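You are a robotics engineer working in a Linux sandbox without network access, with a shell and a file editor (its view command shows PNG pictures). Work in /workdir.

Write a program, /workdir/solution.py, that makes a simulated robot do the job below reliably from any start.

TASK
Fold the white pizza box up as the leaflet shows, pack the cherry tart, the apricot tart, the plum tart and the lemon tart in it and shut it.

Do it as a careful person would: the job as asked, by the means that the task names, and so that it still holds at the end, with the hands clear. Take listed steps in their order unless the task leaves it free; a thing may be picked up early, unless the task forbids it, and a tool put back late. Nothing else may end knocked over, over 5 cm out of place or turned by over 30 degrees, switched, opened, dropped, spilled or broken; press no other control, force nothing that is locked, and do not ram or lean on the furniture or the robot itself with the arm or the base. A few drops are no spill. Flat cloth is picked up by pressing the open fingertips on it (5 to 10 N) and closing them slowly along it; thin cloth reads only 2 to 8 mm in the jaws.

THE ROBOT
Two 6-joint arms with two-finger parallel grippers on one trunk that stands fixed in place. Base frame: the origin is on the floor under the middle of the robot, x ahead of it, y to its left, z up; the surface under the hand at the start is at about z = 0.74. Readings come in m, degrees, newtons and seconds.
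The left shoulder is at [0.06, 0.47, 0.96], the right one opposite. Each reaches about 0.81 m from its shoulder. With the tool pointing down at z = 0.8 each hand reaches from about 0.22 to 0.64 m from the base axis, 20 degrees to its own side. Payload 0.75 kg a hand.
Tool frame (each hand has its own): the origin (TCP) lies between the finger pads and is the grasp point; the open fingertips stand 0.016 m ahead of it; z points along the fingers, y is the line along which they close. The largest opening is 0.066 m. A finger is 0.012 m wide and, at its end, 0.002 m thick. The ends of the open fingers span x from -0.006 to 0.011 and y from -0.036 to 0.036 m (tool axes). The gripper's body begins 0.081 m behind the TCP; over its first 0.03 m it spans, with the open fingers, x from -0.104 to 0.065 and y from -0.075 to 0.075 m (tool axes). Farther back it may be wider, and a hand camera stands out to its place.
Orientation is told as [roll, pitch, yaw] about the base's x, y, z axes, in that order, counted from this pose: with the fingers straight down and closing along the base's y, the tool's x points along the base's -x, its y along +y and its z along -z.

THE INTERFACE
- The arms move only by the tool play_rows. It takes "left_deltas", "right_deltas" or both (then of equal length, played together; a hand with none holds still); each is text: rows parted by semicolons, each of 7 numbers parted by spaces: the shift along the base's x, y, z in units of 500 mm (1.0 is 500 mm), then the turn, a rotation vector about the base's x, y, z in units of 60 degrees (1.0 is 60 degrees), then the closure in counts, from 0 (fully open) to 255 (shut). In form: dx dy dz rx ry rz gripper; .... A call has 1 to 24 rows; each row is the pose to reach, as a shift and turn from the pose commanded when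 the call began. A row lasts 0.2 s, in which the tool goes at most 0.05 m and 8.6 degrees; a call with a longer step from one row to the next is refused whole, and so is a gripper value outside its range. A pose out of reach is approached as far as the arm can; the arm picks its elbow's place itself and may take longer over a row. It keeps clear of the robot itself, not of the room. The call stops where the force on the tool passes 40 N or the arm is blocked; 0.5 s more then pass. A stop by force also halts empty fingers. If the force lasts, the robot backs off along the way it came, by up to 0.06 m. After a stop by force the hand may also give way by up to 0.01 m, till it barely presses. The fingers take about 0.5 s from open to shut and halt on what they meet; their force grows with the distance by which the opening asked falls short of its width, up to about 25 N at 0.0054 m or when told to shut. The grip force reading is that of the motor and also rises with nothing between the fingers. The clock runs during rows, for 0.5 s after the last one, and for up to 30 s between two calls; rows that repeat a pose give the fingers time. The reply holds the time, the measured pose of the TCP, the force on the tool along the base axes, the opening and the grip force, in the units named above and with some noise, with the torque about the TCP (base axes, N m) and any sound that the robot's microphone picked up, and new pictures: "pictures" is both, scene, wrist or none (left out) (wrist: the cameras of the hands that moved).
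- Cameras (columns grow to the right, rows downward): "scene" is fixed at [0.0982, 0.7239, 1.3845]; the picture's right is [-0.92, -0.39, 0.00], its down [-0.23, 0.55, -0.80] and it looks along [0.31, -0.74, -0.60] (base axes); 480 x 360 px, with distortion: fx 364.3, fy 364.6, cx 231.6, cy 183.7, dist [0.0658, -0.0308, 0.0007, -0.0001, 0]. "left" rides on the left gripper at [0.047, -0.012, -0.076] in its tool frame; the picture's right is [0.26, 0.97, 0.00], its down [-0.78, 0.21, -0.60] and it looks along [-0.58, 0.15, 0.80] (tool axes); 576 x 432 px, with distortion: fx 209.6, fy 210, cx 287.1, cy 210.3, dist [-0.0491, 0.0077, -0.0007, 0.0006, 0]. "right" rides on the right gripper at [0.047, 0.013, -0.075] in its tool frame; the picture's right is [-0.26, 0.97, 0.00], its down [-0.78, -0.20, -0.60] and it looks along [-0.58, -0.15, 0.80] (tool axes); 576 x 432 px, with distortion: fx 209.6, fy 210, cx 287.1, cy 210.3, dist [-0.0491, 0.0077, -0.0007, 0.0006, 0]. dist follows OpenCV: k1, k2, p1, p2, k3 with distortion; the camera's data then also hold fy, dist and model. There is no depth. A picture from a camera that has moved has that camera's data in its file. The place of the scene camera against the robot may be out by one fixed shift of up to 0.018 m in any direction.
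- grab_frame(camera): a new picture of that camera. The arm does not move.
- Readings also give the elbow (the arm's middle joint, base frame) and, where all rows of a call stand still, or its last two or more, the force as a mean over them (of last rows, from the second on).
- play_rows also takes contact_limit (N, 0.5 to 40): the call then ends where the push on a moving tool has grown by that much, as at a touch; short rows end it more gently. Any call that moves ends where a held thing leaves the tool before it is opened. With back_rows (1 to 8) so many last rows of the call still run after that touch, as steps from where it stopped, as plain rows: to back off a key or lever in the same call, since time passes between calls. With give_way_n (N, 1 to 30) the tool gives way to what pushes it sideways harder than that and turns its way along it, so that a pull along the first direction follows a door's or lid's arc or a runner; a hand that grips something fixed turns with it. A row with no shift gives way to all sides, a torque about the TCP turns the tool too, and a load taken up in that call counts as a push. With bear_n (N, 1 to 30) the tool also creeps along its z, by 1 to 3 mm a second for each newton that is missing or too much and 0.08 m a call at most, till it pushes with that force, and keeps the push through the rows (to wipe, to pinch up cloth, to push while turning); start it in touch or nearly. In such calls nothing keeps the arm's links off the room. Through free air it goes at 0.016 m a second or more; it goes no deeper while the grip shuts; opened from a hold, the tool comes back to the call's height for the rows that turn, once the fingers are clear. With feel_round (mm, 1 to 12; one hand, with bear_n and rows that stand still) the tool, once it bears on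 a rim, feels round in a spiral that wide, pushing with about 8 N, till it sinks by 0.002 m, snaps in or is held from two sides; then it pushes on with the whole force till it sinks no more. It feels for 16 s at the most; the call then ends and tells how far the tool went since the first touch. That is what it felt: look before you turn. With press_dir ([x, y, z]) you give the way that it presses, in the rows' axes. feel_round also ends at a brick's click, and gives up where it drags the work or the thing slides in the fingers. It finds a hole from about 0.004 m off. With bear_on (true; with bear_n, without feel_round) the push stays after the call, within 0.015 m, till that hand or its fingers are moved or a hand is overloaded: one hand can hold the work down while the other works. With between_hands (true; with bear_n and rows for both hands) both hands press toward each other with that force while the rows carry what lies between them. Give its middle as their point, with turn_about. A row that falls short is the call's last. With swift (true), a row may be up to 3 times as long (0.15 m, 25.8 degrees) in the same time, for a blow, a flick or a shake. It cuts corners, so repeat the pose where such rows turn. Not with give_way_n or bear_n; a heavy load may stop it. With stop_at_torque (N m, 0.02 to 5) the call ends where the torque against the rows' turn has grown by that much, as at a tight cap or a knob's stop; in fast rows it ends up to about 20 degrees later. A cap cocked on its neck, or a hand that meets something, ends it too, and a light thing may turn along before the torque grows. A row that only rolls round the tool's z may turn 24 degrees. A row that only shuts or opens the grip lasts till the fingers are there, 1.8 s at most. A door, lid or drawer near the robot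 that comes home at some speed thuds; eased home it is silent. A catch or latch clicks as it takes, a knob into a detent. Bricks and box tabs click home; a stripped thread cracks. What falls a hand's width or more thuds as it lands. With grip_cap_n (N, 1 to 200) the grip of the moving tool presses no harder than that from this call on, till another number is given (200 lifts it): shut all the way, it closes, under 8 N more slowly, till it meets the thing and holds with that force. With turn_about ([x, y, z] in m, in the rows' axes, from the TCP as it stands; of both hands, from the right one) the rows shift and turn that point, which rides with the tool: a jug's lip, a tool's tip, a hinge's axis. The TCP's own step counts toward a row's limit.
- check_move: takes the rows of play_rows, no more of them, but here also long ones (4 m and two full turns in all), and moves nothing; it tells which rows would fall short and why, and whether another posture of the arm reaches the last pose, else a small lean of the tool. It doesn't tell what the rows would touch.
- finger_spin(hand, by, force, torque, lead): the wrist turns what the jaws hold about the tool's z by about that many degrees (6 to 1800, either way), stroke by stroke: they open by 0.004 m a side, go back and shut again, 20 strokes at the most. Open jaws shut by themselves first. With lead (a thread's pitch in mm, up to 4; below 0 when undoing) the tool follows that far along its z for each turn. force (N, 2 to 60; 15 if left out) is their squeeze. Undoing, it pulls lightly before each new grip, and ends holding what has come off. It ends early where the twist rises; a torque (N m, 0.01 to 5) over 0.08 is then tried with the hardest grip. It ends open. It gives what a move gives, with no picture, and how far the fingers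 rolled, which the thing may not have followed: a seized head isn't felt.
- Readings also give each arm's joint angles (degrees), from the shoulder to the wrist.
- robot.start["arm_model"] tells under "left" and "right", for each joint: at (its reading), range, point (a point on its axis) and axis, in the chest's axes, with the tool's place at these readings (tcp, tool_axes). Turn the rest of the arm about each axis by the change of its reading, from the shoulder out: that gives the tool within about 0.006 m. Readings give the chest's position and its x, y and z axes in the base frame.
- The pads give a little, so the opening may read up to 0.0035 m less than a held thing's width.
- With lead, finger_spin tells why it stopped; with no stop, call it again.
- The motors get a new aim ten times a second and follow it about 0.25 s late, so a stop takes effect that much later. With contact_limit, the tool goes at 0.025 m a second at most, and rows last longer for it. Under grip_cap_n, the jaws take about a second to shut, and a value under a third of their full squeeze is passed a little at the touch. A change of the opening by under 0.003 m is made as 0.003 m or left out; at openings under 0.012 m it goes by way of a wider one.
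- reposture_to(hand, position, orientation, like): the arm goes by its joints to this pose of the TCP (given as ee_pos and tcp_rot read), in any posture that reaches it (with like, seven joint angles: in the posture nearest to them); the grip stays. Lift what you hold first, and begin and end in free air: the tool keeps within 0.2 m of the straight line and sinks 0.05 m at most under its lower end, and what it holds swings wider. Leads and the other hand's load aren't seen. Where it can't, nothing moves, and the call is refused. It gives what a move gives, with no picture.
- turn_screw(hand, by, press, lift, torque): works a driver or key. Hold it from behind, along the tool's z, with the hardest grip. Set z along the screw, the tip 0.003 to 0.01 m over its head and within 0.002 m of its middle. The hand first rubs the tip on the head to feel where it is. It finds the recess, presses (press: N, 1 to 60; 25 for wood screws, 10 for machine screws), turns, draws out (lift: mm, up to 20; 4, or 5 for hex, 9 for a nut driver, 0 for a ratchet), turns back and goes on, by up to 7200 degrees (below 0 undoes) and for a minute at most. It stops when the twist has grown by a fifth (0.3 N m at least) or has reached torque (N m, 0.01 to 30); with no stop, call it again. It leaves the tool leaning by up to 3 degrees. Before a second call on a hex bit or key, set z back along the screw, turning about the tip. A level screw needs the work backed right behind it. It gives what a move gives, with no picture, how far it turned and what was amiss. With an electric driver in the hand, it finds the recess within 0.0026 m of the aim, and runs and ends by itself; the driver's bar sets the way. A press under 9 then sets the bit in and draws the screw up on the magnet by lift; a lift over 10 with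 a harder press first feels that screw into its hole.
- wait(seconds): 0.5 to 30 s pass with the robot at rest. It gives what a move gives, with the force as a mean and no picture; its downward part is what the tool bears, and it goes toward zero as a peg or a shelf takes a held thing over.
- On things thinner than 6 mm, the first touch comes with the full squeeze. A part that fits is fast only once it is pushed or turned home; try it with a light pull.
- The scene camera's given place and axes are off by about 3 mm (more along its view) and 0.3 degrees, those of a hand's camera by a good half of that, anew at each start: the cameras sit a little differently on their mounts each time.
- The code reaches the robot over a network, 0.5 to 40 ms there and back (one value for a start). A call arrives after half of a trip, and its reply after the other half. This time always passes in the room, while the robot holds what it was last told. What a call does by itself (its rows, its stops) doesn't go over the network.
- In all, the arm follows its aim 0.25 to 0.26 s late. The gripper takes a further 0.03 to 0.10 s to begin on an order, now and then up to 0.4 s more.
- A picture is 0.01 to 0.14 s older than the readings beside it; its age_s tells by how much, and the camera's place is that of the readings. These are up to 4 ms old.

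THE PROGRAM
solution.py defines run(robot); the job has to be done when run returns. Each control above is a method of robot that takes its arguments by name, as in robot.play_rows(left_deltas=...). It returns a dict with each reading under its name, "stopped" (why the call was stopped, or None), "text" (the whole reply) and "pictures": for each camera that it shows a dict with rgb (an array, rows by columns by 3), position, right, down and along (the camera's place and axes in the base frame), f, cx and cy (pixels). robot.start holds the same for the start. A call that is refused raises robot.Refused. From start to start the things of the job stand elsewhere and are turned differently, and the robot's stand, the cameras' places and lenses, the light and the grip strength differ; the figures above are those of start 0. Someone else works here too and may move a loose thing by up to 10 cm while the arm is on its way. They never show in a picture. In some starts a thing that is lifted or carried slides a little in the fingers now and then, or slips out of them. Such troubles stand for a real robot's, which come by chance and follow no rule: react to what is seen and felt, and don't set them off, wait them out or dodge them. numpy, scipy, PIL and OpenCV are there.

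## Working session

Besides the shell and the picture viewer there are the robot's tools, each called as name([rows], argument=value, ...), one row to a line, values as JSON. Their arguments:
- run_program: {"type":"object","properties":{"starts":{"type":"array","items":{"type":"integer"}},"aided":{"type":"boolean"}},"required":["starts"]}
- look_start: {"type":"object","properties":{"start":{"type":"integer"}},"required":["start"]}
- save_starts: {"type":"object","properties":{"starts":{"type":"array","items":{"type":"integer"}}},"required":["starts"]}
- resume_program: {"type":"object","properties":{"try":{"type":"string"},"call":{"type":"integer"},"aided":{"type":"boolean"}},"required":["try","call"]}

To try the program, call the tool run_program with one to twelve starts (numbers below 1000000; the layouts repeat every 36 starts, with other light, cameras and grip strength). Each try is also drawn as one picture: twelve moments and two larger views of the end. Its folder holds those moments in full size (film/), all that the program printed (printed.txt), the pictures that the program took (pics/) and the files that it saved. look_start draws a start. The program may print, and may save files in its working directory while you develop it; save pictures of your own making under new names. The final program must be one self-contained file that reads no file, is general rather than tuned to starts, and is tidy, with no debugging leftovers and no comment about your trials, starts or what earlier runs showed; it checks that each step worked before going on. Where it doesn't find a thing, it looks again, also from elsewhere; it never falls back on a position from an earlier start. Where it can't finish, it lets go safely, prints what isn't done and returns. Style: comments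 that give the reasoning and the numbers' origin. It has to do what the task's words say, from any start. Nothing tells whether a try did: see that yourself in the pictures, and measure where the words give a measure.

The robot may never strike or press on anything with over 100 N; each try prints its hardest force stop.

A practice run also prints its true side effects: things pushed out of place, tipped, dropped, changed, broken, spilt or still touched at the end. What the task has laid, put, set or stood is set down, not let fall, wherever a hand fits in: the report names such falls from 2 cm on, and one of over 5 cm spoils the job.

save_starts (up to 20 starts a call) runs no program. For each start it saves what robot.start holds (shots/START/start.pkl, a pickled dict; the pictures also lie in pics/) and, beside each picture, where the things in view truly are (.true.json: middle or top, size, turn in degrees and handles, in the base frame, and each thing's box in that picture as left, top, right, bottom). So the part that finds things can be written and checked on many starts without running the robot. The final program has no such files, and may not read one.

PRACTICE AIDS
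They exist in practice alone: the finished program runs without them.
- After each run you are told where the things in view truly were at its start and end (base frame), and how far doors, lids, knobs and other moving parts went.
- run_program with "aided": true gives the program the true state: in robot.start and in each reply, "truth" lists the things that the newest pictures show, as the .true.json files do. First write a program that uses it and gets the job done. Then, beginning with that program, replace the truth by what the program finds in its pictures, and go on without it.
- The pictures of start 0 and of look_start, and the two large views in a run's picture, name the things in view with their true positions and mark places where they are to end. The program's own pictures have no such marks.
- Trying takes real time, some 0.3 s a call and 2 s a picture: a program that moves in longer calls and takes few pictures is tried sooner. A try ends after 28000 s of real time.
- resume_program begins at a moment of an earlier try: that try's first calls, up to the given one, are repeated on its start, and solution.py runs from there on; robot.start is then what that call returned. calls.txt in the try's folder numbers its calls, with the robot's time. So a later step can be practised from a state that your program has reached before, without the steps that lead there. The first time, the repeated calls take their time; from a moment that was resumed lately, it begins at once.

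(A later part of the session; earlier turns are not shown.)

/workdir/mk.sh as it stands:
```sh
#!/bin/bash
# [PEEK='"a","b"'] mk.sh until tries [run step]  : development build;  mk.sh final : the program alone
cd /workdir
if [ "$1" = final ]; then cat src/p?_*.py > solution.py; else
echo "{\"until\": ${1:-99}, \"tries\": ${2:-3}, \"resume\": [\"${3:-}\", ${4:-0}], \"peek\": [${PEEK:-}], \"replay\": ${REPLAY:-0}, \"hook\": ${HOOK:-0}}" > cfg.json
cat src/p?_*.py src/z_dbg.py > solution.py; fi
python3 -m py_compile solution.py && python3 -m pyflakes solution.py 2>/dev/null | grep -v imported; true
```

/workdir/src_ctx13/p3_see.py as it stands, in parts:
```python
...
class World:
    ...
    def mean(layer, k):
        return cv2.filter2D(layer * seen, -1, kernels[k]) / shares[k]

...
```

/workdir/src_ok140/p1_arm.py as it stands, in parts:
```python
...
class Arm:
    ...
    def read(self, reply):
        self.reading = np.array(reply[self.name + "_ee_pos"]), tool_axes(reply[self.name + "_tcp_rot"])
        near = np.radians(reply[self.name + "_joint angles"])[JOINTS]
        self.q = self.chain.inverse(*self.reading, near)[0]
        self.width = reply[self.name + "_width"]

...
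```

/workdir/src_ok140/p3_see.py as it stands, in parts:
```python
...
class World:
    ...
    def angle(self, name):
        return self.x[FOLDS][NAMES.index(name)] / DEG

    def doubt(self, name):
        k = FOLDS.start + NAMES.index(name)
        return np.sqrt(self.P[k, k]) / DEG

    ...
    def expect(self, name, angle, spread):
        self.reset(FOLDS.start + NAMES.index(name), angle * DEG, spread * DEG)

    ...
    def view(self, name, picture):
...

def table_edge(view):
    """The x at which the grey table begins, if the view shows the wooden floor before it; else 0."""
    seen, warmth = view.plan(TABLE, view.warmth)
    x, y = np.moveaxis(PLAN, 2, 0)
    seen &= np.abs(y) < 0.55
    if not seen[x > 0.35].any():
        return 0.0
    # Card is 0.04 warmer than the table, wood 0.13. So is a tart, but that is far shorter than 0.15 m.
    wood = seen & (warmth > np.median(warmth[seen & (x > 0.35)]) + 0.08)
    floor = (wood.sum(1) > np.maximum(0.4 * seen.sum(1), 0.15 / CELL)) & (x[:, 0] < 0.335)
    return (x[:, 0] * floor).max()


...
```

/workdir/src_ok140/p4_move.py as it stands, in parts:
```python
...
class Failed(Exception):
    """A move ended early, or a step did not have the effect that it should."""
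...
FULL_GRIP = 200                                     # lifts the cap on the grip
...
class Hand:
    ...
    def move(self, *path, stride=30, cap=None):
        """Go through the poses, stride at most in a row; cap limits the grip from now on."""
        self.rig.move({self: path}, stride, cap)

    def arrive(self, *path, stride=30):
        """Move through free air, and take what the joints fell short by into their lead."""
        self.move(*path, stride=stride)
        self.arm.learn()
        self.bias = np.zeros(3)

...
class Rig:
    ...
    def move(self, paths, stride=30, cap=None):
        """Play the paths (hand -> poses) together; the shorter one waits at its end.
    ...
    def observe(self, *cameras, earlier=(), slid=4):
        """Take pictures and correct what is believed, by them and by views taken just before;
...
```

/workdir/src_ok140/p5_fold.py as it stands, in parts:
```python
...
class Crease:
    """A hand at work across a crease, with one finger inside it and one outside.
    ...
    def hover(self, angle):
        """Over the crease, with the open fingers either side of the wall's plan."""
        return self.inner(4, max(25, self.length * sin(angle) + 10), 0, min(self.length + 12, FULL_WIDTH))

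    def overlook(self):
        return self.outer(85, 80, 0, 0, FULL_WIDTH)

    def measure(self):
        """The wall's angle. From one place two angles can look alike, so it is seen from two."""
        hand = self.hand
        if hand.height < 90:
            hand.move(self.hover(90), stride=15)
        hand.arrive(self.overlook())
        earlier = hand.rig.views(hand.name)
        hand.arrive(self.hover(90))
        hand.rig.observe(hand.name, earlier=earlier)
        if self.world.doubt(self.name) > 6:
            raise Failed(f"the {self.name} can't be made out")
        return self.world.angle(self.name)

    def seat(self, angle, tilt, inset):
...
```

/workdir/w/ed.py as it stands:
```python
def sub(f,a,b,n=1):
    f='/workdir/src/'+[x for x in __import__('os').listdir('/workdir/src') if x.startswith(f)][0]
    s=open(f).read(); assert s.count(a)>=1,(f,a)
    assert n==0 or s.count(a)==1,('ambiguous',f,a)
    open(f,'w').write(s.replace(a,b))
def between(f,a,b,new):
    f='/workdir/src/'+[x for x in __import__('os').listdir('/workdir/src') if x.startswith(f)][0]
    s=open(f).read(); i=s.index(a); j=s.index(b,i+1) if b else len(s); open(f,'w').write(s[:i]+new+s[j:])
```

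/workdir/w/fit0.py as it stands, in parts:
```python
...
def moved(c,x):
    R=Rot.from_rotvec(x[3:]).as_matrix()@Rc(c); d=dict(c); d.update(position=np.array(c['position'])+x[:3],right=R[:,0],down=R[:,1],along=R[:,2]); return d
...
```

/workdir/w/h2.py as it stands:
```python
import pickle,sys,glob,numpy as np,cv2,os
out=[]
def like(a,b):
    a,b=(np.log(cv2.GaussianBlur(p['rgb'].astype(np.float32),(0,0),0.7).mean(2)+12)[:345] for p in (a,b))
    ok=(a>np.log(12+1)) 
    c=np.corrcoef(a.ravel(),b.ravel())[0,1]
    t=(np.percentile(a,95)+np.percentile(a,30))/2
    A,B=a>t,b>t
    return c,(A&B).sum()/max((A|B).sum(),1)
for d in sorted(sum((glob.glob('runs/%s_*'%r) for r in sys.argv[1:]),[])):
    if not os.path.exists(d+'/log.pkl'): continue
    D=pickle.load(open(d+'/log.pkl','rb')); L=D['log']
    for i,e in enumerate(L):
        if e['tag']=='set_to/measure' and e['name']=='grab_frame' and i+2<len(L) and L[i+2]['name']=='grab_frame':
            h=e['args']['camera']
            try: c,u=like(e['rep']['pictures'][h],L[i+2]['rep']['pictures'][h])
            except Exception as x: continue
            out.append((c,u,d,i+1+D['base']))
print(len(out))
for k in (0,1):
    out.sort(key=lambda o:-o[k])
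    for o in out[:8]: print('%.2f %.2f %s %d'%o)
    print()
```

```bash
cd /workdir; cat > w/e21.py <<'E'
exec(open('w/ed.py').read())
sub('p3','''def table_edge(view):''','''def rides_along(views):
    """Whether the card fills the same pixels in two views between which the camera has moved.
    Over a step of 8 cm, card that lies still keeps under 0.65 of them (measured)."""
    before, after = (view.shade > np.percentile(views[0].shade, (30, 95)).mean() for view in views)
    return (before & after).sum() > 0.7 * (before | after).sum()


def table_edge(view):''')
sub('p5','''    def measure(self):
        """The wall's angle. From one place two angles can look alike, so it is seen from two."""
        hand = self.hand
        if hand.height < 90:
            hand.move(self.hover(90), stride=15)
        hand.arrive(self.overlook())
        earlier = hand.rig.views(hand.name)
        hand.arrive(self.hover(90))
        hand.rig.observe(hand.name, earlier=earlier)
        if self.world.doubt(self.name) > 6:
            raise Failed(f"the {self.name} can't be made out")
        return self.world.angle(self.name)
''','''    def measure(self, tries=4):
        """The wall's angle. From one place two angles can look alike, so it is seen from two."""
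        hand, views = self.hand, []
        if hand.height < 90:
            hand.move(self.hover(90), stride=15)
        for pose in (self.overlook(), self.hover(90)):
            hand.arrive(pose)
            views += hand.rig.views(hand.name)
        try:
            hand.rig.observe(earlier=views)
        except Failed:
            if tries == 0 or not rides_along(views):
                raise
            print(f"The {self.name} hangs on the fingertip.")
            self.prise_off(4 - tries)
            return self.measure(tries - 1)
        if self.world.doubt(self.name) > 6:
            raise Failed(f"the {self.name} can't be made out")
        return self.world.angle(self.name)

    def prise_off(self, effort):
        """A bent crease can clamp the inner fingertip, so that the blank is lifted with it.
        Set it down, bring the outer finger over the wall, and open the crease with that."""
        hand, at, wide = self.hand, self.inner, self.length + 10
        self.world.expect(self.name, 45, 25)
        hand.move(at(4, 15, 15, wide), at(4, 3, 30, wide), at(4, 1, 50, wide), stride=10, cap=FULL_GRIP)
        hand.move(*[at(4, 1, 50, width) for width in (*np.linspace(wide, 10, 5), 10)], stride=10)
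        hand.move(at(4, 3, 25, 10), at(4, 6, 0, 10), at(4, 4, 0, 10, press=6 + 3 * effort), stride=6)
        hand.move(at(4, 12, 0, 10), at(4, 40, 0, 10), stride=8)
''')
E
python3 w/e21.py; sed -i 's/^    a,b=(np.log.*$/    a,b=(np.log(cv2.GaussianBlur(p["rgb"].astype(np.float32),(0,0),0.7).mean(2)+12) for p in (a,b))/' w/h2.py; python3 w/h2.py 129 140 137 104 | tail -9; REPLAY=584 ./mk.sh 9 10 140_start125 8; cat cfg.json
```

```text
0.88 0.86 runs/140_start125 588
0.86 0.80 runs/104_start25 423
0.83 0.76 runs/129_start49 226
0.74 0.65 runs/137_start113 509
0.75 0.65 runs/137_start109 563
0.73 0.65 runs/137_start113 539
0.75 0.64 runs/137_start107 480
0.76 0.64 runs/129_start51 543

{"until": 9, "tries": 10, "resume": ["140_start125", 8], "peek": [], "replay": 584, "hook": 0}
```

```bash
cd /workdir; sed -i 's/card that lies still keeps under 0.65 of them (measured)/card that lies still keeps at most 0.65 of them (measured)/' src/p3_see.py; REPLAY=584 ./mk.sh 11 10 140_start125 8; cat cfg.json
```

```text
{"until": 11, "tries": 10, "resume": ["140_start125", 8], "peek": [], "replay": 584, "hook": 0}
```

resume_program(try="runs/140_start125", call=584, aided=true)

```text
start 125: the program ran to its end; ended at 1270 s after 131 calls; force stops 0; side effects: tart box is still touched; picture: runs/143_start125/film.png
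truly, at the start (base frame, m): white pizza box middle [0.372, -0.104, 0.741], turned -12.0 degrees; cherry tart middle [0.541, 0.301, 0.751], turned 111.0 degrees; white pizza box inside top [0.372, -0.103, 0.743], turned -12.0 degrees; apricot tart middle [0.298, -0.385, 0.751], turned 17.0 degrees; plum tart middle [0.218, 0.31, 0.751], turned 177.0 degrees; lemon tart middle [0.55, -0.266, 0.751], turned 175.0 degrees; white pizza box left lid wing middle [0.319, 0.152, 0.741], turned to 0.0 degrees (shut 90.0, open 0.0); white pizza box left back ear middle [0.285, 0.037, 0.741], turned to 0.0 degrees (shut 90.0, open 0.0); white pizza box lid middle [0.422, 0.127, 0.741], turned to 0.0 degrees (shut 90.0, open 0.0); white pizza box back wall middle [0.397, 0.014, 0.741], turned to -0.0 degrees (shut 90.0, open 0.0); white pizza box lid flap middle [0.445, 0.235, 0.741], turned to 0.0 degrees (shut 90.0, open 0.0); white pizza box right lid wing middle [0.526, 0.107, 0.741], turned to 0.0 degrees (shut 90.0, open 0.0); white pizza box left side middle [0.259, -0.08, 0.741], turned to 0.0 degrees (shut 90.0, open 0.0); white pizza box right back ear middle [0.51, -0.011, 0.741], turned to 0.0 degrees (shut 90.0, open 0.0); white pizza box front wall middle [0.346, -0.223, 0.741], turned to -0.0 degrees (shut 90.0, open 0.0); white pizza box wall top middle [0.341, -0.249, 0.741], turned to -0.0 degrees (shut 90.0, open 0.0)
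truly, at the end (base frame, m): white pizza box middle [0.421, -0.037, 0.741], turned -3.0 degrees; cherry tart middle [0.541, 0.396, 0.751], turned 120.0 degrees; white pizza box inside top [0.421, -0.035, 0.743], turned -3.0 degrees; apricot tart middle [0.374, -0.469, 0.751], turned -5.0 degrees; plum tart middle [0.351, 0.414, 0.751], turned 164.0 degrees; lemon tart middle [0.593, -0.318, 0.751], turned 167.0 degrees; white pizza box inner wall middle [0.416, -0.127, 0.767], turned to 95.3 degrees (shut 90.0, open 0.0); white pizza box front wall middle [0.416, -0.134, 0.766], turned to 89.4 degrees (shut 90.0, open 0.0); white pizza box wall top middle [0.416, -0.131, 0.79], turned to 83.8 degrees (shut 90.0, open 0.0); white pizza box right front ear middle [0.478, -0.134, 0.766], turned to 89.7 degrees (shut 90.0, open 0.0); white pizza box right back ear middle [0.491, 0.053, 0.766], turned to 89.3 degrees (shut 90.0, open 0.0); white pizza box right side middle [0.513, -0.042, 0.766], turned to 88.8 degrees (shut 90.0, open 0.0); white pizza box left side middle [0.329, -0.032, 0.766], turned to 88.9 degrees (shut 90.0, open 0.0); white pizza box back wall middle [0.427, 0.084, 0.741], turned to 0.0 degrees (shut 90.0, open 0.0); white pizza box left back ear middle [0.361, 0.061, 0.766], turned to 86.3 degrees (shut 90.0, open 0.0); white pizza box right lid wing middle [0.521, 0.197, 0.76], turned to 86.4 degrees (shut 90.0, open 0.0)
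truly, parts that move: white pizza box left lid wing turns from 90 (shut) to 0 (open) degrees: 0 at the start, 0 to 158.1 on the way, 87.1 at the end; white pizza box left back ear turns from 90 (shut) to 0 (open) degrees: 0 at the start, 0 to 164.9 on the way, 86.3 at the end; white pizza box lid turns from 90 (shut) to 0 (open) degrees: 0 at the start, -3.7 to 0.1 on the way, -0 at the end; white pizza box back wall turns from 90 (shut) to 0 (open) degrees: -0 at the start, -1.6 to -0 on the way, 0 at the end; white pizza box lid flap turns from 90 (shut) to 0 (open) degrees: 0 at the start, 0 to 104.2 on the way, 54.4 at the end; white pizza box right lid wing turns from 90 (shut) to 0 (open) degrees: 0 at the start, 0 to 86.7 on the way, 86.4 at the end; white pizza box left side turns from 90 (shut) to 0 (open) degrees: 0 at the start, 0 to 88.9 on the way, 88.9 at the end; white pizza box right back ear turns from 90 (shut) to 0 (open) degrees: 0 at the start, 0 to 169 on the way, 89.3 at the end
```

```bash
cd /workdir; cat runs/143_start125/out.txt | cut -c1-200 | tail -60 | head -50; cat w/sum.sh
```

```text
== STEP 8 folding the lid's wings call 458 t1012 real 0 level -0.4 1.6 
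463   set_to/measure ll q0.99 box 399 -43 -3.3 err -3.0 -2.1 -0.3 be+=79.0~1(75.0) play 0.14
475   set_to/measure ll q0.98 box 410 -48 -6.1 err -3.3 -2.3 -0.1 wing-=0.9~1(-0.0) be+=79.4~1(75.0) play 0.15
488   set_to/measure ll q0.99 box 420 -54 -6.9 err -5.5 -2.7 -0.9 wing-=-0.0~1(0.0) be+=79.4~1(75.0) play 0.20
While folding the lid's wings: the box has slid from its station.
499   <module>/find_box_again slr q0.98 box 421 -54 -6.5 err -5.4 -3.1 -0.5 be+=79.6~1(?75.0) play 0.10
499   <module>/find_box_again slr q0.98 box 421 -54 -6.5 err -5.2 -3.0 -0.5 be+=79.6~1(?75.0) play 0.10
504   drag/observe lr q1.00 box 422 -54 -6.5 err -4.2 -3.3 -0.5 be+=79.5~2(?75.0) play 0.18
511   centre/drag slr q0.92 box 417 -42 -3.5 err -4.3 -2.5 -0.5 be+=79.5~2(?75.0) play 0.16
511   centre/drag slr q0.92 box 417 -42 -3.6 err -4.0 -3.0 -0.6 be+=79.5~2(?75.0) play 0.16
511   centre/drag slr q0.92 box 417 -42 -3.6 err -3.8 -3.5 -0.6 be+=79.5~2(?75.0) play 0.16
511   centre/drag slr q0.92 box 418 -43 -3.6 err -3.5 -4.0 -0.6 be+=79.5~2(?75.0) play 0.16
516   drag/observe lr q1.00 box 418 -43 -3.6 err -3.3 -3.9 -0.6 be+=79.5~2(?75.0) play 0.19
523   centre/drag slr q0.93 box 407 -34 -1.4 err -4.0 -3.3 -0.4 be+=79.5~2(?75.0) play 0.14
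523   centre/drag slr q0.93 box 407 -35 -1.5 err -3.7 -3.6 -0.5 be+=79.5~2(?75.0) play 0.14
523   centre/drag slr q0.93 box 408 -35 -1.5 err -3.4 -3.9 -0.5 be+=79.5~2(?75.0) play 0.14
529   set_to/measure ll q0.99 box 407 -33 -1.6 err -4.0 -2.5 -0.6 be+=79.3~2(75.0) play 0.07
542   set_to/measure ll q0.99 box 411 -38 -3.2 err -3.8 -2.7 -0.2 wing-=1.2~1(0.0) be+=79.3~2(74.9) play 0.06
557   set_to/measure ll q0.99 box 416 -38 -3.2 err -4.2 -3.0 -0.2 wing-=0.1~1(0.0) be+=79.3~1(74.9) play 0.11
566 STOPPED ['bite', 'dbg_move'] stopped in row 3 (left hand): the held thing left the tool; the commanded pose is now the measured one
574   set_to/measure ll q1.00 box 423 -39 -2.2 err -3.8 -3.2 -0.2 wing-=9.0~1(9.0) be+=79.2~1(74.9) play 0.12
590   set_to/measure ll q0.01 box 421 -40 -1.7 err 26.4 -0.8 2.3 wing-=33.0~14(31.1) be+=79.2~2(74.8) play 0.13
590   set_to/measure ll q0.01 box 424 -42 -1.1 err 29.4 -3.1 2.9 wing-=33.0~14(31.1) be+=79.2~2(74.8) play 0.12
590   set_to/measure ll q0.01 box 421 -30 -1.1 err 26.0 9.1 2.9 wing-=33.0~14(31.1) be+=79.2~2(74.8) play 0.13
590   set_to/measure ll q0.25 box 431 -43 -2.9 err 35.6 -4.0 1.1 wing-=15.3~3(31.1) be+=79.2~2(74.8) play 0.12
590   set_to/measure ll q0.10 box 448 -41 -1.5 err 52.6 -1.7 2.5 wing-=33.0~14(31.1) be+=79.2~2(74.8) play 0.13
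590   set_to/measure ll q0.01 box 412 -41 -2.9 err 17.2 -2.1 1.1 wing-=33.0~14(31.1) be+=79.2~2(74.8) play 0.13
The wing- hangs on the fingertip.
599   measure/measure ll q0.99 box 413 -46 -4.9 err -2.2 -3.0 0.1 wing-=22.2~1(23.4) be+=79.3~1(74.8) play 0.16
615   set_to/measure ll q0.94 box 414 -50 -5.1 err -2.6 -3.1 -0.1 wing-=54.5~0(54.2) be+=79.2~1(74.8) play 0.15
627   set_to/measure ll q0.96 box 412 -52 -4.9 err -2.9 -2.7 0.1 wing-=70.0~0(69.6) be+=79.2~1(74.8) play 0.12
637   set_to/measure ll q0.99 box 410 -53 -4.9 err -2.1 -3.4 0.1 wing-=78.7~0(78.3) be+=79.1~1(74.8) play 0.13
648   set_to/measure ll q0.98 box 415 -56 -5.1 err -3.0 -3.4 -0.1 wing-=87.6~0(87.2) be+=79.3~1(74.7) play 0.11
== STEP 9 folding the lid's flap call 649 t1158 real 139 level -0.0 1.6 
654   set_to/measure ll q0.97 box 415 -58 -5.0 err -2.8 -4.7 0.0 be+=79.3~2(74.7) play 0.15
670   set_to/measure ll q0.98 box 417 -62 -5.1 err -1.0 -4.7 -0.1 flap=25.4~1(25.5) be+=79.3~2(74.7) play 0.16
685   set_to/measure ll q0.97 box 417 -62 -5.2 err -0.3 -4.4 -0.2 flap=57.7~1(54.7) be+=79.3~2(74.6) play 0.18
== STEP 10 setting the back ears square call 686 t1224 real 190 level 0.7 1.6 
691   drag/observe lr q0.99 box 414 -60 -5.5 err -3.3 -2.5 -0.5 be+=79.3~2(?74.6) play 0.21
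698   centre/drag slr q0.94 box 413 -41 -2.2 err -3.8 -3.0 -0.2 be+=79.3~3(?74.6) play 0.21
698   centre/drag slr q0.94 box 413 -42 -2.2 err -3.7 -3.5 -0.2 be+=79.3~3(?74.6) play 0.22
698   centre/drag slr q0.94 box 413 -42 -2.3 err -3.6 -4.1 -0.3 be+=79.3~3(?74.6) play 0.22
698   centre/drag slr q0.94 box 414 -43 -2.3 err -3.5 -4.6 -0.3 be+=79.3~3(?74.6) play 0.22
706   fold_ears/observe lr q0.98 box 414 -41 -2.6 err -5.3 -4.0 -0.6 play 0.13
710   swing_ear/observe l q0.98 box 415 -41 -2.6 err -4.2 -4.5 -0.6 be-=88.5~2(86.3) play 0.26
714   swing_ear/observe l q1.00 box 416 -41 -4.0 err -4.6 -3.9 -1.0 be+=89.4~1(89.3) play 0.25
== STEP 11 raising the back wall and the lid call 715 t1270 real 236 level 0.7 1.6 
#!/bin/bash
# sum.sh RUN : troubles and ends of all tries of a run
cd /workdir; for d in runs/$1*; do echo "## $d"; grep -E "While|DONE|GAVE|Error|STOPPED|REFUSED" $d/out.txt | grep -v "left the tool\|While.*force on the tool" | sed "s/stopped in row//; s/the force on the tool passed its limit at/F/; s/(the readings.*//; s/'side-'.*//" | cut -c1-140 | uniq -c | head -${2:-12}; done
```

```bash
cd /workdir
./mk.sh 99 10; cat cfg.json
```

```text
{"until": 99, "tries": 10, "resume": ["", 0], "peek": [], "replay": 0, "hook": 0}
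```

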